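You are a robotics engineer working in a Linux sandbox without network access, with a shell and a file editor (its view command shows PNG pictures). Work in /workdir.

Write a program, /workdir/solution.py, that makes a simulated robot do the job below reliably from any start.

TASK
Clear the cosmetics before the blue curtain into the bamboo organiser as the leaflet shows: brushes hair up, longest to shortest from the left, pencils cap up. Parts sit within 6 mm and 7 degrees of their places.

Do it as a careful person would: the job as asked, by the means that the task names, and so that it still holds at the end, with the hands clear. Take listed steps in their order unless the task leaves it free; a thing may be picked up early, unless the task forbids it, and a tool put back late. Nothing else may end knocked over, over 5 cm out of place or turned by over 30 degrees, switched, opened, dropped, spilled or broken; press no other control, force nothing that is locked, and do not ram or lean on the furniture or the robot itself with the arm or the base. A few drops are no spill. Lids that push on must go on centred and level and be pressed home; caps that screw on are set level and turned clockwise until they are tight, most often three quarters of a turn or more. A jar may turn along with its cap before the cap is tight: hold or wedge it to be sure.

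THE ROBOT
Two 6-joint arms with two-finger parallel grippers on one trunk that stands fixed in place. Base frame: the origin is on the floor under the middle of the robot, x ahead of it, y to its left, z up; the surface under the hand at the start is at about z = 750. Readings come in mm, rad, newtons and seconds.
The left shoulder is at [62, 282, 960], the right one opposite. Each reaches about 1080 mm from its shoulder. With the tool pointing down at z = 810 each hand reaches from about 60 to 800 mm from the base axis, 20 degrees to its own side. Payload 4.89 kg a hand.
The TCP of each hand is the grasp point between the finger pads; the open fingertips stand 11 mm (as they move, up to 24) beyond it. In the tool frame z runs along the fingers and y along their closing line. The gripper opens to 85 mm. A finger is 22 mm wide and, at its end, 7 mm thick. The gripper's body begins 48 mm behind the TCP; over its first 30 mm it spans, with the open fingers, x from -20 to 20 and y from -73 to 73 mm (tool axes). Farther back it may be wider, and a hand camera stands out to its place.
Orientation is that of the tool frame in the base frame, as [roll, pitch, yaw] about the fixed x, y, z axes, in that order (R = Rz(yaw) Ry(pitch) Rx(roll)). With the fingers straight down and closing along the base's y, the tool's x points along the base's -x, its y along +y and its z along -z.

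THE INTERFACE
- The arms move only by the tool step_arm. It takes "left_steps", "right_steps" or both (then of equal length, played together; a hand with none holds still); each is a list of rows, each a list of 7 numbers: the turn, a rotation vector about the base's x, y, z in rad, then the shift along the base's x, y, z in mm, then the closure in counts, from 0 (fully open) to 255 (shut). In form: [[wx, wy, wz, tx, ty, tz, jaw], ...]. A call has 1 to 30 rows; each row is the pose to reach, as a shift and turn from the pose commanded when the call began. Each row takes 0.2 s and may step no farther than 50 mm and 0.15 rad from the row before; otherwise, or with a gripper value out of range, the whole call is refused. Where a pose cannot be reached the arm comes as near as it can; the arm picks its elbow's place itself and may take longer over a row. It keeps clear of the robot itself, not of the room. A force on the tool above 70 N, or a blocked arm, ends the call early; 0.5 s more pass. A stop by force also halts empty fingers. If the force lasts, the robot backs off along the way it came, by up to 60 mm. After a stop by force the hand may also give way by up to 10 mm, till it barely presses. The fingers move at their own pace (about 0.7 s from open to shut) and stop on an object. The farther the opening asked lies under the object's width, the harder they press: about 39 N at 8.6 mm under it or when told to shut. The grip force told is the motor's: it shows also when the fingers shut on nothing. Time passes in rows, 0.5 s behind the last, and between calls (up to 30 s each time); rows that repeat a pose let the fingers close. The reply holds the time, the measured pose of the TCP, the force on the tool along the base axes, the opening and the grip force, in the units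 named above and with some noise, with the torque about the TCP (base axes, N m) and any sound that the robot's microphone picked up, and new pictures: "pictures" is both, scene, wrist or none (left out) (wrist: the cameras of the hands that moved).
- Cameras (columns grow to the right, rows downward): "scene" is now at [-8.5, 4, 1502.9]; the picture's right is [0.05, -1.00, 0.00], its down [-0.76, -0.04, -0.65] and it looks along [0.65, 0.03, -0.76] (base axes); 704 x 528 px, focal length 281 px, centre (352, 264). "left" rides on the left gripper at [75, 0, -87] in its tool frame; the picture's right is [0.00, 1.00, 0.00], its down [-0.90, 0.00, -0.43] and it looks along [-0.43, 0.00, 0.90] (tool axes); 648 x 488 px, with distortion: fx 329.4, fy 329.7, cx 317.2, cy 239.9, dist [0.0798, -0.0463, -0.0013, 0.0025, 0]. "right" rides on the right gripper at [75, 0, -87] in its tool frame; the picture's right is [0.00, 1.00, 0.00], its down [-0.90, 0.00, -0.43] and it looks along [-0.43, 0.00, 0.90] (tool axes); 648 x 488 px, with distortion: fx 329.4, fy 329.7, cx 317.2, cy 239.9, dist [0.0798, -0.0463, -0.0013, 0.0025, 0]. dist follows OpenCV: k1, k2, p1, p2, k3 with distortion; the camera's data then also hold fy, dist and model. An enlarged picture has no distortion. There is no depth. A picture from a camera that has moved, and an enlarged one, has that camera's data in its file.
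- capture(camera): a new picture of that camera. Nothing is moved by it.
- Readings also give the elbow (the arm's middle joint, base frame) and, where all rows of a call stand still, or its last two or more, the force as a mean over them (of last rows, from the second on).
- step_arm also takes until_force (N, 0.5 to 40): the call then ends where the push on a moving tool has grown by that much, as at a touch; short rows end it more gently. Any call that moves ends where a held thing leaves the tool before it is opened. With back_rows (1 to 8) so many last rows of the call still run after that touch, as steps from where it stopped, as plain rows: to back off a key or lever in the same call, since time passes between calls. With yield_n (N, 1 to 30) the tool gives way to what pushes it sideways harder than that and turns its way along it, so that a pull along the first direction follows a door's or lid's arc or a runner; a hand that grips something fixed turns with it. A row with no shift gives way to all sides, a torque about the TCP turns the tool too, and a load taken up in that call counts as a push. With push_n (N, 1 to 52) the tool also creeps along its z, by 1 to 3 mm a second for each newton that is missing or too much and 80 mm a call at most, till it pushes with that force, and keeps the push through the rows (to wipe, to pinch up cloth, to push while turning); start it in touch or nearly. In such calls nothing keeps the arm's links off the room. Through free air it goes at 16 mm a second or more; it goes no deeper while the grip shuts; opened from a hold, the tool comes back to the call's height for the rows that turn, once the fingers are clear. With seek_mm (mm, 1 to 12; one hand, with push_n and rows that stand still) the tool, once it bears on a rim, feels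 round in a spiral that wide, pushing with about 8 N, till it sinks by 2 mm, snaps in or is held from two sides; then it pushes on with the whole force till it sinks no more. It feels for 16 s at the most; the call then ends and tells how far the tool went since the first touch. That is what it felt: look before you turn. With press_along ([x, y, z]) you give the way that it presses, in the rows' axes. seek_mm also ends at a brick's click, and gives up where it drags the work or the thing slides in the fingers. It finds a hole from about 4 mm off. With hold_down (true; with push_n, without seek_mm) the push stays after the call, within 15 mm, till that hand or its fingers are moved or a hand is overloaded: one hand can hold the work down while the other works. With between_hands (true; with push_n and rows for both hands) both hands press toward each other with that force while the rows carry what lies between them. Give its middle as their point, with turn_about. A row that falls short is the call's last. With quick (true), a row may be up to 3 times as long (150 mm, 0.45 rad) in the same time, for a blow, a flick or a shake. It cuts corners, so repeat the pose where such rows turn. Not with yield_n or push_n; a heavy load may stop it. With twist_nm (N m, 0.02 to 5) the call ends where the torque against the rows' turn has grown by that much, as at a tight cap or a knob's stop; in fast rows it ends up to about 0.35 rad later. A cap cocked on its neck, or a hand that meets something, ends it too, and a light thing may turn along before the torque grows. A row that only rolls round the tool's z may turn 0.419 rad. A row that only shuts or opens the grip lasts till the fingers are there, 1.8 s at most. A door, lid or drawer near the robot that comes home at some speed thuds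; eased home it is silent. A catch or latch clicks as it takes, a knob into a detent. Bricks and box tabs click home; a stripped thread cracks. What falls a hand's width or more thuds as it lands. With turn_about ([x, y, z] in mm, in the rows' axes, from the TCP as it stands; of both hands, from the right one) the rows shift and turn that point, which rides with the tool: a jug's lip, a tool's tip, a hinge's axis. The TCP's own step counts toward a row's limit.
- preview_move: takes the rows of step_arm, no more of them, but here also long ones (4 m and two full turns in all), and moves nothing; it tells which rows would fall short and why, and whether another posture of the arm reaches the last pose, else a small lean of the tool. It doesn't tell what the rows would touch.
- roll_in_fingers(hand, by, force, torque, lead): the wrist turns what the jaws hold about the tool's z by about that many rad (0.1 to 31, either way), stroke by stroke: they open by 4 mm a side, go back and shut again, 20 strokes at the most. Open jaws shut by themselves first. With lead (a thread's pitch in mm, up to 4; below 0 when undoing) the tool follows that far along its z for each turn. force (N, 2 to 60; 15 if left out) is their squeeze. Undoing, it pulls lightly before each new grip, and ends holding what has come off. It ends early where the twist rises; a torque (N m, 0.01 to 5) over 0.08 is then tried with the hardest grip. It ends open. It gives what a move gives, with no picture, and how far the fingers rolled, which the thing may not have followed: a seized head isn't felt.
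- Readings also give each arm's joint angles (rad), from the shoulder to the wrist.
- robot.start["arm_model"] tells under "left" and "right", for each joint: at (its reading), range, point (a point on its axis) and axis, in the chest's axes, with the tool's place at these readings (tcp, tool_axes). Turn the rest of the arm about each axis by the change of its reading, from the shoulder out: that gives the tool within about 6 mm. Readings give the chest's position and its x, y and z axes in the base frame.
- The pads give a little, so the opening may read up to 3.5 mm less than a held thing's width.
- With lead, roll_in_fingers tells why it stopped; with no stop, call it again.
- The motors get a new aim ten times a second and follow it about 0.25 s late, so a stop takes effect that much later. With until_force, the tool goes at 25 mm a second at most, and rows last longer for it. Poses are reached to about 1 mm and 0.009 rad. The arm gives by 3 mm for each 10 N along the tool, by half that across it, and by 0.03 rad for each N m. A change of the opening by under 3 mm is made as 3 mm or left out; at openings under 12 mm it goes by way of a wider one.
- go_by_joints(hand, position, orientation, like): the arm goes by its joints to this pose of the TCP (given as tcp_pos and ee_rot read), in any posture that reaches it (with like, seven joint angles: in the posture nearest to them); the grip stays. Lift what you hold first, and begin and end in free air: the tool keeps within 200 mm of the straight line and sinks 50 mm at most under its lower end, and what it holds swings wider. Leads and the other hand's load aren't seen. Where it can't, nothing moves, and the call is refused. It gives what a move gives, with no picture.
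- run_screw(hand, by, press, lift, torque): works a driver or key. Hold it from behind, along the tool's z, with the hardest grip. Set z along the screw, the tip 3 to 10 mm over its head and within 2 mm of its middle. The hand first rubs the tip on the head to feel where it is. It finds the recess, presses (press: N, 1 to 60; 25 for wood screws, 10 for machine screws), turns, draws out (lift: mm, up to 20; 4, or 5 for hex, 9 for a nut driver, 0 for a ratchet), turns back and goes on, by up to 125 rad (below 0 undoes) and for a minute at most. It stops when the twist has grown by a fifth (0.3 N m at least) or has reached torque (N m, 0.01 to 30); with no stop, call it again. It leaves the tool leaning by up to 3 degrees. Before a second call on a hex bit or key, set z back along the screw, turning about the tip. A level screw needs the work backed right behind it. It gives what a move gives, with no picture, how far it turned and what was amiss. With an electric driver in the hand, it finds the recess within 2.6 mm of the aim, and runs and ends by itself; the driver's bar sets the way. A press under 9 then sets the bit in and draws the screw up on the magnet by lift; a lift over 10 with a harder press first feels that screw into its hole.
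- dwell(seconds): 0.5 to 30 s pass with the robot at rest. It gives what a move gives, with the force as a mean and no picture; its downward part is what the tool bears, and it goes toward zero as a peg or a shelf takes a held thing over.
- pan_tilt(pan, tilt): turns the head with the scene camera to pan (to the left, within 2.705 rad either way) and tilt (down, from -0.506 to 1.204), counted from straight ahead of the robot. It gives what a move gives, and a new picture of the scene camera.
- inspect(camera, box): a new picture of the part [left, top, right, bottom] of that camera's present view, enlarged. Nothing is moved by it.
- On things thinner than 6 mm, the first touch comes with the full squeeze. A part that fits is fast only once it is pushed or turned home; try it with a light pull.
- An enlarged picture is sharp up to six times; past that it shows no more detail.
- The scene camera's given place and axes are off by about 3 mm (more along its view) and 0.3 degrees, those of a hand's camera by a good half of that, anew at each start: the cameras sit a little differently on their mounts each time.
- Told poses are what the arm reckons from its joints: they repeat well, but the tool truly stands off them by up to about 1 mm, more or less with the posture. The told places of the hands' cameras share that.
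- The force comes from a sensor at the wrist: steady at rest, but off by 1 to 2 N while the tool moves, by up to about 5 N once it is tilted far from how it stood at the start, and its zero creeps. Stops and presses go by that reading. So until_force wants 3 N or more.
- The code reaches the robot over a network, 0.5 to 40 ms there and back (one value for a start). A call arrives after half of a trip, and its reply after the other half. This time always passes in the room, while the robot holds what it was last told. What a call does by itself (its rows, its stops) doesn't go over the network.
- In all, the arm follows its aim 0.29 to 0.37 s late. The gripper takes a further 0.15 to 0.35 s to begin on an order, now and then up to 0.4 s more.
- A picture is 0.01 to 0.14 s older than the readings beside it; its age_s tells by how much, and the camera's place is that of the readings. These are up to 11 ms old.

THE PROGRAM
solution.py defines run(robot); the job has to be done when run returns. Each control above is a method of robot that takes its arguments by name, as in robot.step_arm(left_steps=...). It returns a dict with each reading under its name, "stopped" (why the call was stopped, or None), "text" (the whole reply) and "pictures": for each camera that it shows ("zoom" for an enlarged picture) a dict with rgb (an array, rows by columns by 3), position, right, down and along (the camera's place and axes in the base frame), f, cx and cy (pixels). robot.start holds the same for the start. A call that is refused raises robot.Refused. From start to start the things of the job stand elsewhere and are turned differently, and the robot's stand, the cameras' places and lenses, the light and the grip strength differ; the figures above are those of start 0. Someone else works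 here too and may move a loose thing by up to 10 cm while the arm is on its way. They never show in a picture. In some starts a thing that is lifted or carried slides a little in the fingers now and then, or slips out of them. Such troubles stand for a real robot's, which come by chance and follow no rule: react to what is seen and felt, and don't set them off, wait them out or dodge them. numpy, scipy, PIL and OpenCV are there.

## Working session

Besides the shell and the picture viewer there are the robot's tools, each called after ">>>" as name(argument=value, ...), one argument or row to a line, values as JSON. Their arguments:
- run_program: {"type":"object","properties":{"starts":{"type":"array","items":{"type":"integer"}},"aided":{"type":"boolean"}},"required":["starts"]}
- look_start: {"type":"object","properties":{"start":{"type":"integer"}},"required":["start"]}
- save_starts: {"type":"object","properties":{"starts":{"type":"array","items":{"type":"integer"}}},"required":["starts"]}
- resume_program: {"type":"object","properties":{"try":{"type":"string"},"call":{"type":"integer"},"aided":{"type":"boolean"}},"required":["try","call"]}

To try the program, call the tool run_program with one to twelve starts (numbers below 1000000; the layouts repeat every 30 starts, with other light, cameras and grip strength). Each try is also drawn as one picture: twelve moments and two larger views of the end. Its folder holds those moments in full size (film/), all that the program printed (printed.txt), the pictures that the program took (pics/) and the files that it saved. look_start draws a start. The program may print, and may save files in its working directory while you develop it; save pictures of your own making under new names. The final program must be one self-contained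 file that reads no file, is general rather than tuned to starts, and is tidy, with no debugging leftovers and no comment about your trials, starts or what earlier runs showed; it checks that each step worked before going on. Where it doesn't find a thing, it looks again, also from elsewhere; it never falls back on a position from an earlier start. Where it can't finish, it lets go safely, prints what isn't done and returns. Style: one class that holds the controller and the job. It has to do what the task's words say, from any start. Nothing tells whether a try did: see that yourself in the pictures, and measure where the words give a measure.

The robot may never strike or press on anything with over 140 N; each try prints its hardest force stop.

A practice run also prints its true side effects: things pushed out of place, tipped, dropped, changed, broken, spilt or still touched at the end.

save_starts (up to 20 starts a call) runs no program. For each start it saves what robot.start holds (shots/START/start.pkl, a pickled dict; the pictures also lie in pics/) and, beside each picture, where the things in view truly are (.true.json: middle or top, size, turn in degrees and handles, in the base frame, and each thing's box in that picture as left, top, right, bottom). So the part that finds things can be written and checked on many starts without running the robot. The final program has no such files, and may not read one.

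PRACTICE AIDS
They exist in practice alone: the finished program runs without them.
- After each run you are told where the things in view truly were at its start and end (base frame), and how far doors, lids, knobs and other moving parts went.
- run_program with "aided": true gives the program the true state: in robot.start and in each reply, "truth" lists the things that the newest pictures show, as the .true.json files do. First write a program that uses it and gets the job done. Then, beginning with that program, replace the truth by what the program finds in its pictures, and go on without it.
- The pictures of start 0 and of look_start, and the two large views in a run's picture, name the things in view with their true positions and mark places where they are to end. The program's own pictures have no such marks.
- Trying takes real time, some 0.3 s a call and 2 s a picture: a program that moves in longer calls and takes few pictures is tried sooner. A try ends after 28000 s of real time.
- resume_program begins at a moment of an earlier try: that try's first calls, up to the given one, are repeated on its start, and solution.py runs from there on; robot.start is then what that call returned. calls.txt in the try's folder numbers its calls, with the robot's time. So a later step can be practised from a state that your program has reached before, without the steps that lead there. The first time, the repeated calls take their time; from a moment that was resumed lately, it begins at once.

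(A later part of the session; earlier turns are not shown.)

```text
truly, at the end (base frame, mm): bamboo organiser middle [662.0, 315.0, 783.0], turned -90.0 degrees; face cream jar middle [611.0, 436.0, 776.0], turned -10.0 degrees; cleansing balm jar middle [805.0, -194.0, 767.0], turned -97.0 degrees; face powder jar middle [612.0, 259.0, 775.0], turned 108.0 degrees; foundation bottle middle [611.0, 182.0, 783.0], turned -90.0 degrees; toner bottle middle [714.0, 448.0, 833.0], turned -33.0 degrees; lotion pump bottle middle [831.0, -389.0, 822.0], turned -90.0 degrees; lip balm middle [688.0, 310.0, 792.0], turned -180.0 degrees; eyeliner pen middle [688.0, 261.0, 806.0], turned -179.0 degrees; eyebrow pencil middle [688.0, 200.0, 795.0], turned -179.0 degrees; lip liner middle [688.0, 178.0, 798.0], turned -78.0 degrees; powder brush middle [733.0, 318.0, 847.0], turned -180.0 degrees; eyeliner brush middle [743.0, 289.0, 842.0], turned -150.0 degrees; eyebrow brush middle [738.0, 256.0, 841.0], turned 179.0 degrees; blush brush middle [739.0, 225.0, 837.0], turned -150.0 degrees; lip brush middle [742.0, 196.0, 831.0], turned 180.0 degrees
truly, parts that move: lotion pump slides from 0 (shut) to 9 (open) mm: -0 at the start, -0 to -0 on the way, -0 at the end; pencil drawer slides from 0 (shut) to 190 (open) mm: 68 at the start, 68 to 68 on the way, 68 at the end
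Not done: lotion pump bottle, cleansing balm jar
t 1612 calls 1033 lose lotion pump bottle@424; grasp lotion pump bottle failed@424; lose lotion pump bottle@435; grasp lotion pump bottle failed@435; lose lotion pump bottle@446; grasp lotion pump bottle failed@446; lose lotion pump bottle@457; grasp lotion pump bottle failed@457; lose lotion pump bottle@468; grasp lotion pump bottle failed@468; lose lotion pump bottle@479; grasp lotion pump bottle failed@479; lose lotion pump bottle@490; grasp lotion pump bottle failed@490; lose lotion pump bottle@501; grasp lotion pump bottle failed@501; lose lotion pump bottle@512; grasp lotion pump bottle failed@512; lose lotion pump bottle@523; grasp lotion pump bottle failed@523; lose lotion pump bottle@534; grasp lotion pump bottle failed@534; lose lotion pump bottle@545; grasp lotion pump bottle failed@545; insert cleansing balm jar failed@604

start 9: the program ran to its end; ended at 2337 s after 1439 calls; force stops 0; side effects: none; picture: runs/018_start9/film.png
truly, at the start (base frame, mm): bamboo organiser middle [662.0, 465.0, 783.0], turned -90.0 degrees; face cream jar middle [773.0, -5.0, 770.0], turned -87.0 degrees; cleansing balm jar middle [669.0, -288.0, 767.0], turned 83.0 degrees; face powder jar middle [776.0, -116.0, 769.0], turned -100.0 degrees; foundation bottle middle [809.0, 77.0, 777.0], turned -75.0 degrees; toner bottle middle [838.0, -359.0, 827.0], turned -92.0 degrees; lotion pump bottle middle [831.0, -239.0, 822.0], turned -90.0 degrees; lip balm middle [626.0, 157.0, 757.0], turned -150.0 degrees; eyeliner pen middle [631.0, -82.0, 754.0], turned -32.0 degrees; eyebrow pencil middle [767.0, 264.0, 755.0], turned 62.0 degrees; lip liner middle [635.0, 95.0, 754.0], turned 178.0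 degrees; powder brush middle [697.0, -16.0, 757.0], turned 110.0 degrees; eyeliner brush middle [704.0, 183.0, 753.0], turned -37.0 degrees; eyebrow brush middle [749.0, 119.0, 756.0], turned -85.0 degrees; blush brush middle [781.0, -179.0, 757.0], turned 160.0 degrees; lip brush middle [703.0, -172.0, 753.0], turned 157.0 degrees
truly, at the end (base frame, mm): bamboo organiser middle [665.0, 501.0, 783.0], turned -97.0 degrees; face cream jar middle [629.0, 626.0, 776.0], turned -84.0 degrees; cleansing balm jar middle [681.0, -293.0, 767.0], turned 14.0 degrees; face powder jar middle [608.0, 450.0, 775.0], turned -73.0 degrees; foundation bottle middle [598.0, 375.0, 783.0], turned -97.0 degrees; toner bottle middle [838.0, -359.0, 827.0], turned -92.0 degrees; lotion pump bottle middle [831.0, -239.0, 822.0], turned -90.0 degrees; lip balm middle [690.0, 490.0, 792.0], turned 174.0 degrees; eyeliner pen middle [685.0, 446.0, 806.0], turned 173.0 degrees; eyebrow pencil middle [677.0, 385.0, 795.0], turned 173.0 degrees; lip liner middle [674.0, 362.0, 798.0], turned -144.0 degrees; powder brush middle [741.0, 488.0, 847.0], turned 173.0 degrees; eyeliner brush middle [743.0, 465.0, 842.0], turned -155.0 degrees; eyebrow brush middle [734.0, 433.0, 841.0], turned 173.0 degrees; blush brush middle [730.0, 406.0, 837.0], turned -155.0 degrees; lip brush middle [723.0, 371.0, 831.0], turned 173.0 degrees
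truly, parts that move: lotion pump slides from 0 (shut) to 9 (open) mm: -0 at the start, -0 to -0 on the way, -0 at the end; pencil drawer slides from 0 (shut) to 190 (open) mm: 68 at the start, 68 to 68 on the way, 68 at the end
Not done: toner bottle, lotion pump bottle, cleansing balm jar
t 2337 calls 1439 insert powder brush failed@103; grasp blush brush failed@202; grasp blush brush failed@205; grasp blush brush failed@208; grasp blush brush failed@211; grasp blush brush failed@229; insert blush brush failed@266; insert blush brush failed@310; noplan toner bottle; grasp lotion pump bottle failed@518; grasp lotion pump bottle failed@528; grasp lotion pump bottle failed@538; grasp lotion pump bottle failed@548; grasp lotion pump bottle failed@558; grasp lotion pump bottle failed@568; grasp lotion pump bottle failed@578; grasp lotion pump bottle failed@588; grasp lotion pump bottle failed@598; grasp lotion pump bottle failed@608; lose lotion pump bottle@617; grasp lotion pump bottle failed@617; grasp lotion pump bottle failed@632; insert cleansing balm jar failed@682; lose cleansing balm jar@689; insert cleansing balm jar failed@733

start 13: the program ran to its end; ended at 3867 s after 2457 calls; force stops 0; side effects: none; picture: runs/018_start13/film.png
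truly, at the start (base frame, mm): bamboo organiser middle [512.0, 315.0, 783.0], turned -90.0 degrees; face cream jar middle [645.0, -120.0, 770.0], turned -70.0 degrees; cleansing balm jar middle [648.0, -194.0, 767.0], turned -90.0 degrees; face powder jar middle [626.0, -266.0, 769.0], turned -100.0 degrees; foundation bottle middle [642.0, -68.0, 777.0], turned -84.0 degrees; toner bottle middle [617.0, -440.0, 827.0], turned 177.0 degrees; lotion pump bottle middle [475.0, -425.0, 822.0], turned 59.0 degrees; lip balm middle [459.0, 21.0, 757.0], turned 174.0 degrees; eyeliner pen middle [463.0, -140.0, 754.0], turned -73.0 degrees; eyebrow pencil middle [605.0, 115.0, 755.0], turned 70.0 degrees; lip liner middle [453.0, -64.0, 754.0], turned -180.0 degrees; powder brush middle [568.0, -151.0, 757.0], turned 120.0 degrees; eyeliner brush middle [554.0, 33.0, 753.0], turned -37.0 degrees; eyebrow brush middle [599.0, -31.0, 756.0], turned -85.0 degrees; blush brush middle [631.0, -329.0, 757.0], turned 160.0 degrees; lip brush middle [496.0, -332.0, 753.0], turned 158.0 degrees
truly, at the end (base frame, mm): bamboo organiser middle [512.0, 315.0, 783.0], turned -90.0 degrees; face cream jar middle [462.0, 438.0, 776.0], turned -13.0 degrees; cleansing balm jar middle [667.0, -206.0, 767.0], turned -92.0 degrees; face powder jar middle [462.0, 259.0, 775.0], turned -131.0 degrees; foundation bottle middle [462.0, 184.0, 783.0], turned -90.0 degrees; toner bottle middle [563.0, 449.0, 833.0], turned -104.0 degrees; lotion pump bottle middle [475.0, -425.0, 822.0], turned 59.0 degrees; lip balm middle [536.0, 309.0, 792.0], turned 167.0 degrees; eyeliner pen middle [537.0, 260.0, 806.0], turned -170.0 degrees; eyebrow pencil middle [537.0, 200.0, 795.0], turned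 -178.0 degrees; lip liner middle [538.0, 177.0, 798.0], turned -99.0 degrees; powder brush middle [582.0, 317.0, 847.0], turned 180.0 degrees; eyeliner brush middle [595.0, 290.0, 842.0], turned -135.0 degrees; eyebrow brush middle [589.0, 257.0, 841.0], turned 180.0 degrees; blush brush middle [588.0, 226.0, 837.0], turned -150.0 degrees; lip brush middle [587.0, 198.0, 831.0], turned 180.0 degrees
truly, parts that move: lotion pump slides from 0 (shut) to 9 (open) mm: -0 at the start, -0 to -0 on the way, -0 at the end
Not done: lotion pump bottle, cleansing balm jar
t 3867 calls 2457 insert blush brush failed@189; insert blush brush failed@233; insert blush brush failed@275; insert blush brush failed@318; insert blush brush failed@360; grasp lotion pump bottle failed@590; grasp lotion pump bottle failed@596; grasp lotion pump bottle failed@602; grasp lotion pump bottle failed@608; grasp lotion pump bottle failed@614; grasp lotion pump bottle failed@620; grasp lotion pump bottle failed@626; grasp lotion pump bottle failed@632; grasp lotion pump bottle failed@638; grasp lotion pump bottle failed@644; grasp lotion pump bottle failed@650; grasp lotion pump bottle failed@656; insert face cream jar failed@687; lose face cream jar@694; insert face cream jar failed@741; insert face cream jar failed@781; lose face cream jar@787; insert face cream jar failed@832; insert face cream jar failed@870; insert face cream jar failed@909

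start 16: the program ran to its end; ended at 3159 s after 1849 calls; force stops 0; side effects: none; picture: runs/018_start16/film.png
truly, at the start (base frame, mm): bamboo organiser middle [657.0, 417.0, 783.0], turned -90.0 degrees; face cream jar middle [796.0, -20.0, 770.0], turned -70.0 degrees; cleansing balm jar middle [798.0, -93.0, 767.0], turned -90.0 degrees; face powder jar middle [776.0, -166.0, 769.0], turned -100.0 degrees; foundation bottle middle [792.0, 33.0, 777.0], turned -84.0 degrees; toner bottle middle [784.0, -360.0, 827.0], turned -178.0 degrees; lotion pump bottle middle [706.0, -341.0, 822.0], turned -59.0 degrees; lip balm middle [614.0, 125.0, 757.0], turned 170.0 degrees; eyeliner pen middle [628.0, -149.0, 754.0], turned -17.0 degrees; eyebrow pencil middle [740.0, 210.0, 755.0], turned 68.0 degrees; lip liner middle [671.0, 40.0, 754.0], turned -173.0 degrees; powder brush middle [695.0, -63.0, 757.0], turned 114.0 degrees; eyeliner brush middle [704.0, 133.0, 753.0], turned -37.0 degrees; eyebrow brush middle [749.0, 69.0, 756.0], turned -85.0 degrees; blush brush middle [781.0, -228.0, 757.0], turned 160.0 degrees; lip brush middle [665.0, -245.0, 753.0], turned 160.0 degrees
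truly, at the end (base frame, mm): bamboo organiser middle [657.0, 417.0, 783.0], turned -90.0 degrees; face cream jar middle [606.0, 539.0, 776.0], turned -10.0 degrees; cleansing balm jar middle [823.0, -108.0, 767.0], turned -85.0 degrees; face powder jar middle [609.0, 360.0, 775.0], turned 149.0 degrees; foundation bottle middle [608.0, 285.0, 783.0], turned -90.0 degrees; toner bottle middle [784.0, -360.0, 827.0], turned -178.0 degrees; lotion pump bottle middle [706.0, -341.0, 822.0], turned -59.0 degrees; lip balm middle [683.0, 412.0, 792.0], turned -179.0 degrees; eyeliner pen middle [684.0, 362.0, 806.0], turned -179.0 degrees; eyebrow pencil middle [684.0, 303.0, 795.0], turned -179.0 degrees; lip liner middle [684.0, 280.0, 798.0], turned -151.0 degrees; powder brush middle [728.0, 418.0, 847.0], turned -180.0 degrees; eyeliner brush middle [740.0, 393.0, 842.0], turned -132.0 degrees; eyebrow brush middle [735.0, 360.0, 841.0], turned -180.0 degrees; blush brush middle [737.0, 330.0, 837.0], turned -149.0 degrees; lip brush middle [732.0, 297.0, 831.0], turned -161.0 degrees
truly, parts that move: lotion pump slides from 0 (shut) to 9 (open) mm: -0 at the start, -0 to -0 on the way, -0 at the end
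Not done: toner bottle, lotion pump bottle, cleansing balm jar
t 3159 calls 1849 grasp lotion pump bottle failed@363; grasp lotion pump bottle failed@365; grasp lotion pump bottle failed@367; grasp lotion pump bottle failed@369; grasp lotion pump bottle failed@371; grasp lotion pump bottle failed@373; grasp lotion pump bottle failed@375; grasp lotion pump bottle failed@377; grasp lotion pump bottle failed@379; grasp lotion pump bottle failed@381; grasp lotion pump bottle failed@383; grasp lotion pump bottle failed@385; grasp lotion pump bottle failed@394; grasp lotion pump bottle failed@403; grasp lotion pump bottle failed@412; grasp lotion pump bottle failed@421; grasp lotion pump bottle failed@430; grasp lotion pump bottle failed@439; grasp lotion pump bottle failed@448; grasp lotion pump bottle failed@457; grasp lotion pump bottle failed@466; grasp lotion pump bottle failed@475; grasp lotion pump bottle failed@484; grasp lotion pump bottle failed@493; insert cleansing balm jar failed@543

start 19: the program ran to its end; ended at 2206 s after 1283 calls; force stops 0; side effects: none; picture: runs/018_start19/film.png
truly, at the start (base frame, mm): bamboo organiser middle [712.0, 365.0, 783.0], turned -90.0 degrees; face cream jar middle [846.0, -70.0, 770.0], turned -70.0 degrees; cleansing balm jar middle [848.0, -144.0, 767.0], turned -90.0 degrees; face powder jar middle [826.0, -216.0, 769.0], turned -100.0 degrees; foundation bottle middle [842.0, -18.0, 777.0], turned -84.0 degrees; toner bottle middle [793.0, -389.0, 827.0], turned 107.0 degrees; lotion pump bottle middle [697.0, -365.0, 822.0], turned -16.0 degrees; lip balm middle [659.0, 145.0, 757.0], turned -178.0 degrees; eyeliner pen middle [664.0, -161.0, 754.0], turned -55.0 degrees;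 eyebrow pencil middle [782.0, 162.0, 755.0], turned 58.0 degrees; lip liner middle [721.0, -10.0, 754.0], turned -173.0 degrees; powder brush middle [732.0, -114.0, 757.0], turned 109.0 degrees; eyeliner brush middle [754.0, 83.0, 753.0], turned -37.0 degrees; eyebrow brush middle [799.0, 19.0, 756.0], turned -85.0 degrees; blush brush middle [840.0, -286.0, 757.0], turned 158.0 degrees; lip brush middle [727.0, -270.0, 753.0], turned 145.0 degrees
truly, at the end (base frame, mm): bamboo organiser middle [712.0, 365.0, 783.0], turned -90.0 degrees; face cream jar middle [661.0, 486.0, 776.0], turned -54.0 degrees; cleansing balm jar middle [661.0, 393.0, 773.0], turned 10.0 degrees; face powder jar middle [660.0, 309.0, 775.0], turned -44.0 degrees; foundation bottle middle [661.0, 232.0, 783.0], turned -90.0 degrees; toner bottle middle [761.0, 498.0, 833.0], turned 158.0 degrees; lotion pump bottle middle [697.0, -365.0, 822.0], turned -16.0 degrees; lip balm middle [737.0, 359.0, 792.0], turned -179.0 degrees; eyeliner pen middle [738.0, 309.0, 806.0], turned -179.0 degrees; eyebrow pencil middle [737.0, 250.0, 795.0], turned 103.0 degrees; lip liner middle [738.0, 227.0, 798.0], turned -147.0 degrees; powder brush middle [781.0, 372.0, 846.0], turned -179.0 degrees; eyeliner brush middle [784.0, 340.0, 842.0], turned -170.0 degrees; eyebrow brush middle [789.0, 306.0, 841.0], turned -179.0 degrees; blush brush middle [789.0, 276.0, 837.0], turned -149.0 degrees; lip brush middle [791.0, 247.0, 831.0], turned -170.0 degrees
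truly, parts that move: lotion pump slides from 0 (shut) to 9 (open) mm: -0 at the start, -0 to -0 on the way, -0 at the end; pencil drawer slides from 0 (shut) to 190 (open) mm: 68 at the start, 68 to 68 on the way, 68 at the end
Not done: lotion pump bottle
t 2206 calls 1283 insert blush brush failed@213; insert eyebrow pencil failed@403; lose eyebrow pencil@404; grasp lotion pump bottle failed@486; grasp lotion pump bottle failed@496; grasp lotion pump bottle failed@506; grasp lotion pump bottle failed@516; grasp lotion pump bottle failed@526; grasp lotion pump bottle failed@536; grasp lotion pump bottle failed@546; grasp lotion pump bottle failed@556; grasp lotion pump bottle failed@566; grasp lotion pump bottle failed@576; grasp lotion pump bottle failed@586; grasp lotion pump bottle failed@596; insert face cream jar failed@629; lose face cream jar@635; lose foundation bottle@652; grasp face cream jar failed@652; insert face cream jar failed@692; lose face cream jar@699; insert face cream jar failed@740; lose face cream jar@747; insert face cream jar failed@788; lose face cream jar@795

start 22: the program ran to its end; ended at 2887 s after 1837 calls; force stops 0; side effects: none; picture: runs/018_start22/film.png
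truly, at the start (base frame, mm): bamboo organiser middle [562.0, 315.0, 783.0], turned -90.0 degrees; face cream jar middle [480.0, 81.0, 770.0], turned 171.0 degrees; cleansing balm jar middle [698.0, -194.0, 767.0], turned -90.0 degrees; face powder jar middle [676.0, -266.0, 769.0], turned -100.0 degrees; foundation bottle middle [728.0, -98.0, 777.0], turned -88.0 degrees; toner bottle middle [639.0, -414.0, 827.0], turned -99.0 degrees; lotion pump bottle middle [514.0, -437.0, 822.0], turned 33.0 degrees; lip balm middle [599.0, -15.0, 757.0], turned -174.0 degrees; eyeliner pen middle [519.0, -184.0, 754.0], turned -36.0 degrees; eyebrow pencil middle [663.0, 106.0, 755.0], turned 77.0 degrees; lip liner middle [571.0, -60.0, 754.0], turned -173.0 degrees; powder brush middle [597.0, -164.0, 757.0], turned 111.0 degrees; eyeliner brush middle [604.0, 33.0, 753.0], turned -37.0 degrees; eyebrow brush middle [649.0, -31.0, 756.0], turned -85.0 degrees; blush brush middle [681.0, -329.0, 757.0], turned 160.0 degrees; lip brush middle [550.0, -342.0, 753.0], turned 169.0 degrees
truly, at the end (base frame, mm): bamboo organiser middle [562.0, 315.0, 783.0], turned -90.0 degrees; face cream jar middle [510.0, 437.0, 776.0], turned -179.0 degrees; cleansing balm jar middle [731.0, -219.0, 767.0], turned -88.0 degrees; face powder jar middle [514.0, 259.0, 775.0], turned -141.0 degrees; foundation bottle middle [511.0, 182.0, 783.0], turned -90.0 degrees; toner bottle middle [613.0, 449.0, 833.0], turned -9.0 degrees; lotion pump bottle middle [514.0, -437.0, 822.0], turned 33.0 degrees; lip balm middle [587.0, 309.0, 792.0], turned 179.0 degrees; eyeliner pen middle [587.0, 260.0, 806.0], turned 180.0 degrees; eyebrow pencil middle [588.0, 201.0, 795.0], turned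 -179.0 degrees; lip liner middle [588.0, 176.0, 798.0], turned -168.0 degrees; powder brush middle [631.0, 316.0, 846.0], turned 180.0 degrees; eyeliner brush middle [637.0, 283.0, 842.0], turned -138.0 degrees; eyebrow brush middle [638.0, 257.0, 841.0], turned -180.0 degrees; blush brush middle [639.0, 226.0, 837.0], turned -150.0 degrees; lip brush middle [635.0, 196.0, 831.0], turned 180.0 degrees
truly, parts that move: lotion pump slides from 0 (shut) to 9 (open) mm: -0 at the start, -0 to -0 on the way, -0 at the end
Not done: lotion pump bottle, cleansing balm jar
t 2887 calls 1837 insert blush brush failed@217; grasp lotion pump bottle failed@460; grasp lotion pump bottle failed@470; grasp lotion pump bottle failed@480; grasp lotion pump bottle failed@490; grasp lotion pump bottle failed@500; grasp lotion pump bottle failed@510; grasp lotion pump bottle failed@520; grasp lotion pump bottle failed@530; grasp lotion pump bottle failed@540; grasp lotion pump bottle failed@550; grasp lotion pump bottle failed@560; grasp lotion pump bottle failed@570; insert cleansing balm jar failed@628; lose cleansing balm jar@635; insert cleansing balm jar failed@684; lose cleansing balm jar@691; insert cleansing balm jar failed@734; lose cleansing balm jar@741; insert cleansing balm jar failed@783; lose cleansing balm jar@790; insert cleansing balm jar failed@834; lose cleansing balm jar@840; insert cleansing balm jar failed@884; lose cleansing balm jar@891

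start 25: the program ran to its end; ended at 3115 s after 2216 calls; force stops 0; side effects: none; picture: runs/018_start25/film.png
truly, at the start (base frame, mm): bamboo organiser middle [512.0, 415.0, 783.0], turned -90.0 degrees; face cream jar middle [646.0, -20.0, 770.0], turned -70.0 degrees; cleansing balm jar middle [648.0, -94.0, 767.0], turned -90.0 degrees; face powder jar middle [626.0, -166.0, 769.0], turned -100.0 degrees; foundation bottle middle [642.0, 32.0, 777.0], turned -84.0 degrees; toner bottle middle [588.0, -311.0, 827.0], turned 6.0 degrees; lotion pump bottle middle [490.0, -316.0, 822.0], turned -37.0 degrees; lip balm middle [549.0, 85.0, 757.0], turned -174.0 degrees; eyeliner pen middle [466.0, -131.0, 754.0], turned -36.0 degrees; eyebrow pencil middle [631.0, 219.0, 755.0], turned 72.0 degrees; lip liner middle [521.0, 40.0, 754.0], turned -173.0 degrees; powder brush middle [533.0, -75.0, 757.0], turned 112.0 degrees; eyeliner brush middle [554.0, 133.0, 753.0], turned -37.0 degrees; eyebrow brush middle [599.0, 69.0, 756.0], turned -85.0 degrees; blush brush middle [614.0, -223.0, 757.0], turned 165.0 degrees; lip brush middle [545.0, -217.0, 753.0], turned 154.0 degrees
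truly, at the end (base frame, mm): bamboo organiser middle [512.0, 415.0, 783.0], turned -90.0 degrees; face cream jar middle [462.0, 537.0, 776.0], turned -10.0 degrees; cleansing balm jar middle [684.0, -117.0, 767.0], turned -88.0 degrees; face powder jar middle [462.0, 359.0, 775.0], turned -120.0 degrees; foundation bottle middle [461.0, 282.0, 783.0], turned -91.0 degrees; toner bottle middle [588.0, -311.0, 827.0], turned 6.0 degrees; lotion pump bottle middle [490.0, -316.0, 822.0], turned -37.0 degrees; lip balm middle [538.0, 410.0, 792.0], turned 179.0 degrees; eyeliner pen middle [539.0, 361.0, 806.0], turned -150.0 degrees; eyebrow pencil middle [538.0, 300.0, 795.0], turned -160.0 degrees; lip liner middle [538.0, 278.0, 798.0], turned -160.0 degrees; powder brush middle [594.0, 419.0, 847.0], turned -160.0 degrees; eyeliner brush middle [586.0, 385.0, 842.0], turned -149.0 degrees; eyebrow brush middle [589.0, 356.0, 841.0], turned -160.0 degrees; blush brush middle [589.0, 325.0, 837.0], turned -141.0 degrees; lip brush middle [585.0, 297.0, 831.0], turned -180.0 degrees
truly, parts that move: lotion pump slides from 0 (shut) to 9 (open) mm: -0 at the start, -0 to -0 on the way, -0 at the end
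Not done: toner bottle, lotion pump bottle, cleansing balm jar
t 3115 calls 2216 noroute@10; lose lotion pump bottle@394; grasp toner bottle failed@394; lose lotion pump bottle@411; grasp toner bottle failed@411; lose lotion pump bottle@428; grasp toner bottle failed@428; lose lotion pump bottle@445; grasp toner bottle failed@445; lose lotion pump bottle@462; grasp toner bottle failed@462; lose lotion pump bottle@479; grasp toner bottle failed@479; lose lotion pump bottle@496; grasp toner bottle failed@496; lose lotion pump bottle@513; grasp toner bottle failed@513; lose lotion pump bottle@530; grasp toner bottle failed@530; lose lotion pump bottle@547; grasp toner bottle failed@547; lose lotion pump bottle@564; grasp toner bottle failed@564; lose lotion pump bottle@581; grasp toner bottle failed@581

start 27: the program ran to its end; ended at 3333 s after 2296 calls; force stops 0; side effects: none; picture: runs/018_start27/film.png
truly, at the start (base frame, mm): bamboo organiser middle [512.0, 415.0, 783.0], turned -90.0 degrees; face cream jar middle [645.0, -20.0, 770.0], turned -70.0 degrees; cleansing balm jar middle [648.0, -94.0, 767.0], turned -90.0 degrees; face powder jar middle [626.0, -166.0, 769.0], turned -100.0 degrees; foundation bottle middle [699.0, -17.0, 777.0], turned -93.0 degrees; toner bottle middle [682.0, -315.0, 827.0], turned 116.0 degrees; lotion pump bottle middle [451.0, -315.0, 822.0], turned -174.0 degrees; lip balm middle [475.0, 95.0, 757.0], turned -167.0 degrees; eyeliner pen middle [455.0, -125.0, 754.0], turned -24.0 degrees; eyebrow pencil middle [582.0, 212.0, 755.0], turned 58.0 degrees; lip liner middle [510.0, 41.0, 754.0], turned 180.0 degrees; powder brush middle [549.0, -68.0, 757.0], turned 101.0 degrees; eyeliner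 brush middle [554.0, 133.0, 753.0], turned -37.0 degrees; eyebrow brush middle [599.0, 69.0, 756.0], turned -85.0 degrees; blush brush middle [619.0, -204.0, 757.0], turned 180.0 degrees; lip brush middle [568.0, -271.0, 753.0], turned 144.0 degrees
truly, at the end (base frame, mm): bamboo organiser middle [512.0, 415.0, 783.0], turned -90.0 degrees; face cream jar middle [461.0, 537.0, 776.0], turned -20.0 degrees; cleansing balm jar middle [669.0, -101.0, 767.0], turned -91.0 degrees; face powder jar middle [462.0, 360.0, 775.0], turned -120.0 degrees; foundation bottle middle [460.0, 283.0, 783.0], turned -90.0 degrees; toner bottle middle [563.0, 547.0, 833.0], turned -175.0 degrees; lotion pump bottle middle [565.0, 479.0, 828.0], turned -87.0 degrees; lip balm middle [538.0, 410.0, 792.0], turned 90.0 degrees; eyeliner pen middle [538.0, 361.0, 806.0], turned -149.0 degrees; eyebrow pencil middle [538.0, 299.0, 795.0], turned -161.0 degrees; lip liner middle [536.0, 277.0, 798.0], turned -90.0 degrees; powder brush middle [595.0, 416.0, 847.0], turned -165.0 degrees; eyeliner brush middle [594.0, 386.0, 842.0], turned -133.0 degrees; eyebrow brush middle [589.0, 357.0, 841.0], turned -170.0 degrees; blush brush middle [589.0, 325.0, 837.0], turned -150.0 degrees; lip brush middle [587.0, 293.0, 831.0], turned 180.0 degrees
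truly, parts that move: lotion pump slides from 0 (shut) to 9 (open) mm: -0 at the start, -0 to -0 on the way, -0 at the end
Not done: cleansing balm jar
t 3333 calls 2296 noroute@10; insert eyeliner brush failed@125; insert eyeliner brush failed@168; insert eyebrow brush failed@245; grasp lotion pump bottle failed@523; grasp lotion pump bottle failed@529; grasp lotion pump bottle failed@535; grasp lotion pump bottle failed@541; grasp lotion pump bottle failed@547; grasp lotion pump bottle failed@553; grasp lotion pump bottle failed@559; grasp lotion pump bottle failed@565; grasp lotion pump bottle failed@571; grasp lotion pump bottle failed@577; grasp lotion pump bottle failed@583; grasp lotion pump bottle failed@589; grasp face cream jar failed@596; grasp face cream jar failed@621; grasp face cream jar failed@643; grasp face cream jar failed@665; grasp face cream jar failed@687; grasp face cream jar failed@709; grasp face cream jar failed@731; grasp face cream jar failed@753; grasp face cream jar failed@775

start 28: the program ran to its end; ended at 4219 s after 2630 calls; force stops 0; side effects: none; picture: runs/018_start28/film.png
truly, at the start (base frame, mm): bamboo organiser middle [712.0, 315.0, 783.0], turned -90.0 degrees; face cream jar middle [633.0, 86.0, 770.0], turned 11.0 degrees; cleansing balm jar middle [859.0, -176.0, 767.0], turned -83.0 degrees; face powder jar middle [777.0, -443.0, 769.0], turned -75.0 degrees; foundation bottle middle [884.0, -86.0, 777.0], turned -60.0 degrees; toner bottle middle [885.0, -478.0, 827.0], turned -108.0 degrees; lotion pump bottle middle [881.0, -389.0, 822.0], turned -90.0 degrees; lip balm middle [749.0, -15.0, 757.0], turned -174.0 degrees; eyeliner pen middle [666.0, -126.0, 754.0], turned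 -17.0 degrees; eyebrow pencil middle [816.0, 116.0, 755.0], turned 72.0 degrees; lip liner middle [721.0, -60.0, 754.0], turned -173.0 degrees; powder brush middle [753.0, -162.0, 757.0], turned 110.0 degrees; eyeliner brush middle [754.0, 33.0, 753.0], turned -37.0 degrees; eyebrow brush middle [799.0, -31.0, 756.0], turned -85.0 degrees; blush brush middle [833.0, -329.0, 757.0], turned 161.0 degrees; lip brush middle [763.0, -332.0, 753.0], turned 158.0 degrees
truly, at the end (base frame, mm): bamboo organiser middle [709.0, 314.0, 783.0], turned -89.0 degrees; face cream jar middle [633.0, 86.0, 770.0], turned 13.0 degrees; cleansing balm jar middle [866.0, -174.0, 767.0], turned -157.0 degrees; face powder jar middle [659.0, 257.0, 775.0], turned -75.0 degrees; foundation bottle middle [661.0, 181.0, 783.0], turned -89.0 degrees; toner bottle middle [885.0, -478.0, 827.0], turned -108.0 degrees; lotion pump bottle middle [885.0, -388.0, 822.0], turned -95.0 degrees; lip balm middle [733.0, 309.0, 792.0], turned -179.0 degrees; eyeliner pen middle [735.0, 260.0, 806.0], turned -178.0 degrees; eyebrow pencil middle [736.0, 200.0, 795.0], turned -179.0 degrees; lip liner middle [737.0, 178.0, 798.0], turned -89.0 degrees; powder brush middle [793.0, 316.0, 847.0], turned -179.0 degrees; eyeliner brush middle [785.0, 284.0, 842.0], turned -147.0 degrees; eyebrow brush middle [786.0, 258.0, 841.0], turned -179.0 degrees; blush brush middle [786.0, 226.0, 837.0], turned -149.0 degrees; lip brush middle [785.0, 194.0, 831.0], turned -179.0 degrees
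truly, parts that move: lotion pump slides from 0 (shut) to 9 (open) mm: -0 at the start, -0 to -0 on the way, -0 at the end; pencil drawer slides from 0 (shut) to 190 (open) mm: 68 at the start, 68 to 68 on the way, 68 at the end
Not done: toner bottle, lotion pump bottle, face cream jar, cleansing balm jar
t 4219 calls 2630 insert powder brush failed@118; insert powder brush failed@169; insert powder brush failed@219; insert powder brush failed@267; insert powder brush failed@317; insert powder brush failed@367; insert eyeliner brush failed@443; grasp eyeliner brush failed@453; insert eyeliner brush failed@510; insert blush brush failed@624; lose lotion pump bottle@834; grasp toner bottle failed@834; lose lotion pump bottle@844; grasp toner bottle failed@844; lose lotion pump bottle@854; grasp toner bottle failed@854; lose lotion pump bottle@864; grasp toner bottle failed@864; lose lotion pump bottle@874; grasp toner bottle failed@874; lose lotion pump bottle@884; grasp toner bottle failed@884; lose lotion pump bottle@894; grasp toner bottle failed@894; lose lotion pump bottle@904
```

```bash
cd /workdir; for s in 0 1 3 16; do echo "== $s"; grep -n -m1 -A7 "PLAN.*-> ('lotion" runs/018_start$s/log.txt | cut -c1-200; done; echo; echo == cream; grep -B6 -m1 -A12 "INSERT face cream jar False" runs/018_start0/log.txt | cut -c1-200; echo == balm;  grep -B4 -m1 "INSERT cleansing balm jar False" runs/018_start{5,16}/log.txt -h| cut -c1-200; echo == blush; grep -h -B3 -m1 "INSERT blush brush False" runs/018_start{3,13,19}/log.txt | cut -c1-200;  echo == powder; grep -h -B3 -m1 "INSERT powder brush False" runs/018_start{9,28}/log.txt | cut -c1-200;  echo == eyel; grep -h -B3 -m1 "INSERT eyeliner brush False" runs/018_start{1,27}/log.txt | cut -c1-200
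```

```text
== 0
359: 405  671.8 PLAN lotion pump bottle -> ('lotion pump bottle', 'right', 'room 8.0 gap 64', array([ 715.5, -417.1,  841. ,    0. ,   59.8,    0. ]), array([531. , -30.2, 832.5])) 9.0s
360- 408  688.7    fit_resting lotion pump bottle (8, False) d [0.8 0.4 0. ] score 0.41 share 0.72 true-est [  1.9  -0.4 -10.5] tilt 0 yaw 101.0
361- 409  688.7    fit_resting lotion pump bottle (1.5, False) d [-0.2 -0.1  0. ] score 0.38 share 0.70 true-est [  1.8  -0.5 -10.5] tilt 0 yaw 101.0
362- 409  688.7    fit_resting lotion pump bottle (7, False) d [-0.2 -0.1  0. ] score 0.38 share 0.70 true-est [  1.8  -0.5 -10.5] tilt 0 yaw 101.0
363- 409  688.7 GRASP lotion pump bottle False w 59.7 85.3
364- 411  692.3    fit_resting lotion pump bottle (8, True) d [-0.4  0.2  0. ] score 0.64 share 1.00 true-est [  0.9  -0.8 -10.5] tilt 0 yaw 101.0
365- 412  692.3    fit_resting lotion pump bottle (1.5, False) d [-0.   0.3  0. ] score 0.58 share 1.00 true-est [  0.8  -0.5 -10.5] tilt 0 yaw 101.0
366- 412  692.3    fit_resting lotion pump bottle (7, False) d [-0.   0.3  0. ] score 0.58 share 1.00 true-est [  0.8  -0.5 -10.5] tilt 0 yaw 101.0
== 1
428: 490  807.0 PLAN toner bottle -> ('lotion pump bottle', 'left', 'room 8.0 gap 64', array([ 690.9, -404.8,  841. ,  -49.7,   59.8,    0. ]), array([651.9,  45.2, 832.5])) 0.7s
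429- 492  812.6    fit_resting lotion pump bottle (8, False) d [1.3 2.5 0. ] score 0.42 share 0.59 true-est [  1.1  -1.9 -10.5] tilt 0 yaw -4.0
430- 493  812.6    fit_resting lotion pump bottle (1.5, False) d [-0.4 -0.2  0. ] score 0.38 share 0.58 true-est [  1.   -1.5 -10.5] tilt 0 yaw -4.0
431- 493  812.6    fit_resting lotion pump bottle (7, False) d [-0.6 -0.5  0. ] score 0.38 share 0.58 true-est [  0.7  -1.2 -10.5] tilt 0 yaw -4.0
432- 493  812.6 GRASP lotion pump bottle False w 85.2 24.8
433- 493  812.6 PLAN toner bottle -> ('lotion pump bottle', 'left', 'room 8.0 gap 64', array([ 690.9, -404.8,  841. ,  -49.7,   59.8,    0. ]), array([651.9,  45.2, 832.5])) 0.7s
434- 495  815.5    fit_resting lotion pump bottle (8, True) d [0.4 2.1 0. ] score 0.42 share 0.58 true-est [  0.8  -0.9 -10.5] tilt 0 yaw -4.0
435- 496  815.5    fit_resting lotion pump bottle (1.5, False) d [0.4 0.2 0. ] score 0.39 share 0.57 true-est [  1.   -1.3 -10.5] tilt 0 yaw -4.0
== 3
556: 638 1088.2 PLAN lotion pump bottle -> ('lotion pump bottle', 'left', 'room 8.0 gap 64', array([ 826.5, -286.9,  841. ,  -19.9,   59.8,   -0. ]), array([602. ,  98. , 832.5])) 0.4s
557- 641 1095.3    fit_resting lotion pump bottle (8, False) d [ 1.4 -0.7  0. ] score 0.32 share 0.74 true-est [ -1.8   0.4 -10.5] tilt 0 yaw -90.0
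558- 641 1095.3 LOSE lotion pump bottle
559- 641 1095.3 GRASP lotion pump bottle False w 85.2 64.3
560- 646 1102.3 search 1 found ['lotion pump bottle'] missing []
561- 648 1107.0    fit_resting lotion pump bottle (8, True) d [-0.2  1.5  0. ] score 0.59 share 1.00 true-est [ -0.5  -0.6 -10.5] tilt 0 yaw -90.0
562- 649 1107.0    fit_resting lotion pump bottle (1.5, False) d [-0.5 -0.4  0. ] score 0.52 share 1.00 true-est [ -0.1  -0.2 -10.5] tilt 0 yaw -90.0
563- 649 1107.0    fit_resting lotion pump bottle (7, False) d [-0.5 -0.4  0. ] score 0.52 share 1.00 true-est [ -0.1  -0.2 -10.5] tilt 0 yaw -90.0
== 16
320: 361  623.3 PLAN toner bottle -> ('lotion pump bottle', 'left', 'room 8.0 gap 64', array([ 699. , -340.1,  841. ,    0. ,   59.8,    0. ]), array([626.8,  97.5, 832.5])) 1.0s
321- 363  629.7    fit_resting lotion pump bottle (8, False) d [-4.4  0.2  0. ] score 0.44 share 0.31 true-est [  6.    0.7 -10.5] tilt 0 yaw -59.0
322- 363  629.7 GRASP lotion pump bottle False w 84.7 24.7
323- 363  629.7 PLAN toner bottle -> ('lotion pump bottle', 'left', 'room 8.0 gap 64', array([ 699. , -340.1,  841. ,    0. ,   59.8,    0. ]), array([626.8,  97.5, 832.5])) 1.0s
324- 365  632.9    fit_resting lotion pump bottle (8, True) d [-4.3  0.1  0. ] score 0.44 share 0.31 true-est [  5.8   0.7 -10.5] tilt 0 yaw -59.0
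325- 365  632.9 GRASP lotion pump bottle False w 84.7 24.7
326- 365  632.9 PLAN toner bottle -> ('lotion pump bottle', 'left', 'room 8.0 gap 64', array([ 699. , -340.1,  841. ,    0. ,   59.8,    0. ]), array([626.8,  97.5, 832.5])) 1.1s
327- 367  636.2    fit_resting lotion pump bottle (8, True) d [-4.2  0.   0. ] score 0.42 share 0.31 true-est [  5.7   0.8 -10.5] tilt 0 yaw -59.0

== cream
 503  906.4    stop stopped in row 3 (left hand): the force on the tool changed by as much [] [-0.3  0.3 -1.7] 72.4
 503  906.4    feel (1.0, 4.0) True left to go [0.8 0.1 6.9] F [-0.3  0.3 -1.7]
 505  907.2    fit_held face cream jar () d [ 0.3 -0.2 -0.1] score 0.63 share 0.83 true-est [ 0.8  0.3 -4.9] tilt 0 yaw -11.0
 505  907.2    organiser [ 0.  -0.  -0.2] yaw 0.3 sup 1.00 [561.6 364.7  -0.9]
 507  910.1    stop stopped in row 5 (left hand): the force on the tool changed by as much [] [-0.6  0.2 -2.2] 72.4
 507  910.1    feel (1.0, 4.0) True left to go [-0.3  0.1  6.4] F [-0.6  0.2 -2.2]
 508  911.0 INSERT face cream jar False w 72.4 85.3
 511  919.7    feel (3.0, 4.0) False left to go [-0.1 -0.4  0.7] F [-0.5 -0.1 -1. ]
 512  920.8    stop stopped in row 3 (left hand): the force on the tool changed by as much [] [-1.   0.5 -1.2] 72.4
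 512  920.8    feel (0.8,) True left to go [-0.2 -0.2  9.8] F [-1.   0.5 -1.2]
 515  924.1 LOSE face cream jar
 515  924.1 LAY_DOWN face cream jar None w 85.3 85.3
 522  930.1 search 1 found ['face cream jar'] missing []
 524  935.9    fit_resting face cream jar (8, True) d [-2.1  1.3  0. ] score 0.81 share 0.94 true-est [ 0.  -0.3 -4. ] tilt 0 yaw -71.0
 525  935.9    fit_resting face cream jar (1.5, False) d [-0.5 -0.1  0. ] score 0.70 share 0.94 true-est [ 0.5 -0.2 -4. ] tilt 0 yaw -71.0
 525  935.9    fit_resting face cream jar (7, False) d [-0.5 -0.1  0. ] score 0.70 share 0.94 true-est [ 0.5 -0.2 -4. ] tilt 0 yaw -71.0
 528  944.3    fit_resting lotion pump bottle (8, True) d [-0.4 -0.2  0. ] score 0.64 share 1.00 true-est [  1.   -0.8 -10.5] tilt 0 yaw 101.0
 529  944.3    fit_resting lotion pump bottle (1.5, False) d [0.2 0.2 0. ] score 0.58 share 1.00 true-est [  1.1  -0.6 -10.5] tilt 0 yaw 101.0
 529  944.3    fit_resting lotion pump bottle (7, False) d [0.2 0.2 0. ] score 0.58 share 1.00 true-est [  1.1  -0.6 -10.5] tilt 0 yaw 101.0
== balm
 601  985.6    fit_held cleansing balm jar () d [ 0.3  0.2 -0.3] score 0.49 share 0.85 true-est [ -0.5  -0.9 -10.8] tilt 0 yaw -20.0
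 601  985.6    organiser [-0.1  0.2 -0.2] yaw 0.6 sup 0.89 [662.2 316.3  -0.4]
 603  988.3    stop stopped in row 3 (left hand): the force on the tool changed by as much [] [-0.5  0.8  1.6] 73.6
 603  988.3    feel (1.0, 4.0) True left to go [-0.2 -0.3  8.7] F [-0.5  0.8  1.6]
 604  989.2 INSERT cleansing balm jar False w 73.6 85.1
--
 540  997.9    fit_held cleansing balm jar () d [-0.   0.1  0.5] score 0.59 share 0.84 true-est [ -0.9  -0.7 -10.9] tilt 0 yaw -155.0
 540  997.9    organiser [-0.   0.2  0.1] yaw 0.1 sup 0.97 [657.1 417.3  -0.3]
 542 1000.4    stop stopped in row 3 (left hand): the force on the tool changed by as much [] [-0.2 -0.6 -0.5] 73.7
 542 1000.4    feel (1.0, 4.0) True left to go [-0.   0.7  8.1] F [-0.2 -0.6 -0.5]
 543 1001.3 INSERT cleansing balm jar False w 73.7 85.1
== blush
 199  335.9    organiser [0.  0.3 0. ] yaw -0.1 sup 0.92 [651.8 417.8  -0.2]
 201  339.4    stop stopped in row 8 (left hand): the force on the tool changed by as much [] [ 2.3  1.  -0.1] 13.6
 201  339.4    feel (1.0, 4.0) True left to go [ 0.6 -0.1  3.2] F [ 2.3  1.  -0.1]
 202  340.3 INSERT blush brush False w 13.6 85.2
--
 186  289.6    organiser [-0.2 -0.1  0.1] yaw -0.8 sup 0.81 [510.7 314.5  -0.4]
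 188  292.6    stop stopped in row 5 (left hand): the force on the tool changed by as much [] [-1.4 -2.4 -1.6] 13.5
 188  292.6    feel (1.0, 4.0) True left to go [0.1 0.3 6.8] F [-1.4 -2.4 -1.6]
 189  293.6 INSERT blush brush False w 13.5 25.1
--
 210  352.7    organiser [ 0.1 -0.2  0.1] yaw -0.1 sup 0.83 [711.6 363.7   0.3]
 212  356.4    stop stopped in row 9 (left hand): the force on the tool changed by as much [] [-2.5  0.8  1.2] 13.7
 212  356.4    feel (1.0, 4.0) True left to go [0.8 0.5 3.7] F [-2.5  0.8  1.2]
 213  357.3 INSERT blush brush False w 13.7 25.5
== powder
 101  132.9    feel (4.0, 7.0) False left to go [-0.2  0.6  1.5] F [ 2.5 -0.2  5.4]
 102  134.2    stop stopped in row 4 (left hand): the force on the tool changed by as much [] [4.1 0.1 1.7] 12.5
 102  134.2    feel (0.8, 3.0) True left to go [0.1 0.6 9.5] F [4.1 0.1 1.7]
 103  135.9 INSERT powder brush False w 12.5 85.1
--
 116  173.8    feel (1.0, 4.0) False left to go [-0.6  0.1 -0.2] F [1.8 1.2 0.9]
 117  177.4    stop stopped in row 14 (left hand): the force on the tool changed by as muc [] [1.7 1.  2.3] 12.4
 117  177.4    feel (4.0, 7.0) True left to go [0.9 0.2 4. ] F [1.7 1.  2.3]
 118  179.2 INSERT powder brush False w 12.4 85.2
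== eyel
 145  217.2    feel (1.0, 4.0) False left to go [-0.1  0.  -0.6] F [ 4.2  1.6 -4.9]
 146  220.6    stop stopped in row 14 (left hand): the force on the tool changed by as muc [] [ 4.8  1.6 -4.3] 5.2
 146  220.6    feel (4.0, 7.0) True left to go [-0.1  0.6 11.3] F [ 4.8  1.6 -4.3]
 147  222.2 INSERT eyeliner brush False w 5.2 85.2
--
 123  168.1    feel (1.0, 4.0) False left to go [-0.3  0.2  0.2] F [0.4 0.7 2. ]
 124  171.5    stop stopped in row 14 (left hand): the force on the tool changed by as muc [] [0.9 0.9 3. ] 5.1
 124  171.5    feel (4.0, 7.0) True left to go [0.8 0.2 8.5] F [0.9 0.9 3. ]
 125  173.1 INSERT eyeliner brush False w 5.1 85.1
```

```bash
cd /workdir && awk '$1>=476 && $1<=503' runs/018_start0/log.txt | cut -c1-190 | tail -22; grep -E "^ *(49[0-9]|50[0-3]) " runs/018_start0/calls.txt | cut -c1-170; grep -h RELEASE runs/018_start0/log.txt | cut -c1-120; grep -c "INSERT face cream jar False" runs/018_start*/log.txt | tr '\n' ' '
```

```text
 480  875.3    fit_resting face cream jar (1.5, False) d [ 0.4 -0.4  0. ] score 0.68 share 0.90 true-est [ 0.2  1.2 -4. ] tilt 0 yaw -71.0
 480  875.3    fit_resting face cream jar (7, False) d [ 0.4 -0.4  0. ] score 0.68 share 0.90 true-est [ 0.2  1.2 -4. ] tilt 0 yaw -71.0
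 483  880.9    feel (4.5, 4.0) False left to go [0.2 0.4 0.1] F [-1.1 -0.3 -0.2]
 484  882.7 GRASP face cream jar True w 72.4 85.3
 487  889.9    fit_held face cream jar () d [-0.6  0.7  1.2] score 0.63 share 0.83 true-est [-0.1 -0.1 -5. ] tilt 1 yaw -10.0
 487  889.9    organiser [ 0.7  0.1 -0.1] yaw -1.4 sup 1.00 [561.5 364.7  -0.3]
 489  893.2    feel (1.0, 4.0) False left to go [-0.6  0.3  0.2] F [-0.8  0.4 -2.3]
 490  894.2    feel (4.0, 7.0) False left to go [ 0.7  0.3 -0.1] F [-1.1  0.2 -2.1]
 491  895.3    stop stopped in row 3 (left hand): the force on the tool changed by as much [] [-0.9  0.2 -2. ] 72.4
 491  895.3    feel (0.8, 3.0) True left to go [0.5 0.3 8. ] F [-0.9  0.2 -2. ]
 493  896.4    fit_held face cream jar () d [-0.5 -0.2 -0.5] score 0.63 share 0.84 true-est [ 0.   0.2 -4.6] tilt 1 yaw -10.0
 493  896.4    organiser [-0.2 -0.2 -0.2] yaw -0.7 sup 1.00 [561.3 364.5  -0.5]
 495  899.1    stop stopped in row 6 (left hand): the force on the tool changed by as much [] [-0.6  0.4 -2.1] 72.4
 495  899.1    feel (1.0, 4.0) True left to go [ 0.3 -0.   4.6] F [-0.6  0.4 -2.1]
 497  900.0    fit_held face cream jar () d [0.8 0.1 0.2] score 0.64 share 0.83 true-est [-0.2 -0.4 -4.9] tilt 1 yaw -11.0
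 497  900.0    organiser [ 0.2  0.1 -0.1] yaw -0.7 sup 1.00 [561.5 364.6  -0.6]
 499  903.0    stop stopped in row 6 (left hand): the force on the tool changed by as much [] [-0.1  0.2 -2.1] 72.4
 499  903.0    feel (1.0, 4.0) True left to go [0.4 0.4 4.7] F [-0.1  0.2 -2.1]
 501  903.9    fit_held face cream jar () d [-0.4  0.4  0.1] score 0.64 share 0.83 true-est [ 1.   0.2 -5.4] tilt 0 yaw -11.0
 501  903.9    organiser [ 0.   0.1 -0.1] yaw 0.4 sup 1.00 [561.5 364.7  -0.7]
 503  906.4    stop stopped in row 3 (left hand): the force on the tool changed by as much [] [-0.3  0.3 -1.7] 72.4
 503  906.4    feel (1.0, 4.0) True left to go [0.8 0.1 6.9] F [-0.3  0.3 -1.7]
490 894.2 s step_arm
491 895.3 s step_arm
492 896.4 s step_arm
493 896.4 s capture
494 897.5 s step_arm
495 899.1 s step_arm
496 900.0 s step_arm
497 900.0 s capture
498 901.3 s step_arm
499 903.0 s step_arm
500 903.9 s step_arm
501 903.9 s capture
502 905.2 s step_arm
503 906.4 s step_arm
 101  138.9    RELEASE powder brush foot [ 4.8  0.2 -0.5] lean [-0.1 -0. ]
 122  177.0    RELEASE eyeliner brush foot [ 0.6 -0.5  0.4] lean [-0.4  0.3]
 170  260.6    RELEASE eyebrow brush foot [-0.1 -0.7  0.5] lean [0.1 0.2]
 217  347.0    RELEASE blush brush foot [-0.6  0.2  1.1] lean [-0.5 -0.4]
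 253  408.0    RELEASE lip brush foot [-0.2 -0.3 -0.4] lean [-0.1  0.3]
 287  463.8    RELEASE eyeshadow brush foot [ 0.4 -0.1 -0. ] lean [-0.5  0. ]
 321  521.8    RELEASE lip balm foot [0.2 0.1 1.2] lean [-0.1 -0.2]
 356  585.9    RELEASE eyeliner pen foot [-0.2 -0.2  1.7] lean [-0.  -0.4]
 376  622.7    RELEASE lip liner foot [-0.4  0.5  0.4] lean [-0.  -0.2]
 403  670.0    RELEASE toner bottle foot [-2.  -2.4  2.1] lean [ 0.1 -0.2]
1466 2260.9    RELEASE cleansing balm jar foot [ 2.2 -0.9  2.9] lean [-0.1  0.1]
1484 2291.6    RELEASE face powder jar foot [ 0.1 -0.   1.2] lean [-0.1 -0. ]
1500 2316.6    RELEASE foundation bottle foot [ 0.3 -0.5 -0.4] lean [ 0.1 -0.1]
1796 2845.1    RELEASE face cream jar foot [-0.2 -0.2  2.9] lean [-0.   0.3]
runs/018_start0/log.txt:16 runs/018_start1/log.txt:24 runs/018_start13/log.txt:12 runs/018_start16/log.txt:0 runs/018_start19/log.txt:7 runs/018_start22/log.txt:0 runs/018_start25/log.txt:0 runs/018_start27/log.txt:0 runs/018_start28/log.txt:24 runs/018_start3/log.txt:0 runs/018_start5/log.txt:0 runs/018_start9/log.txt:0 
```

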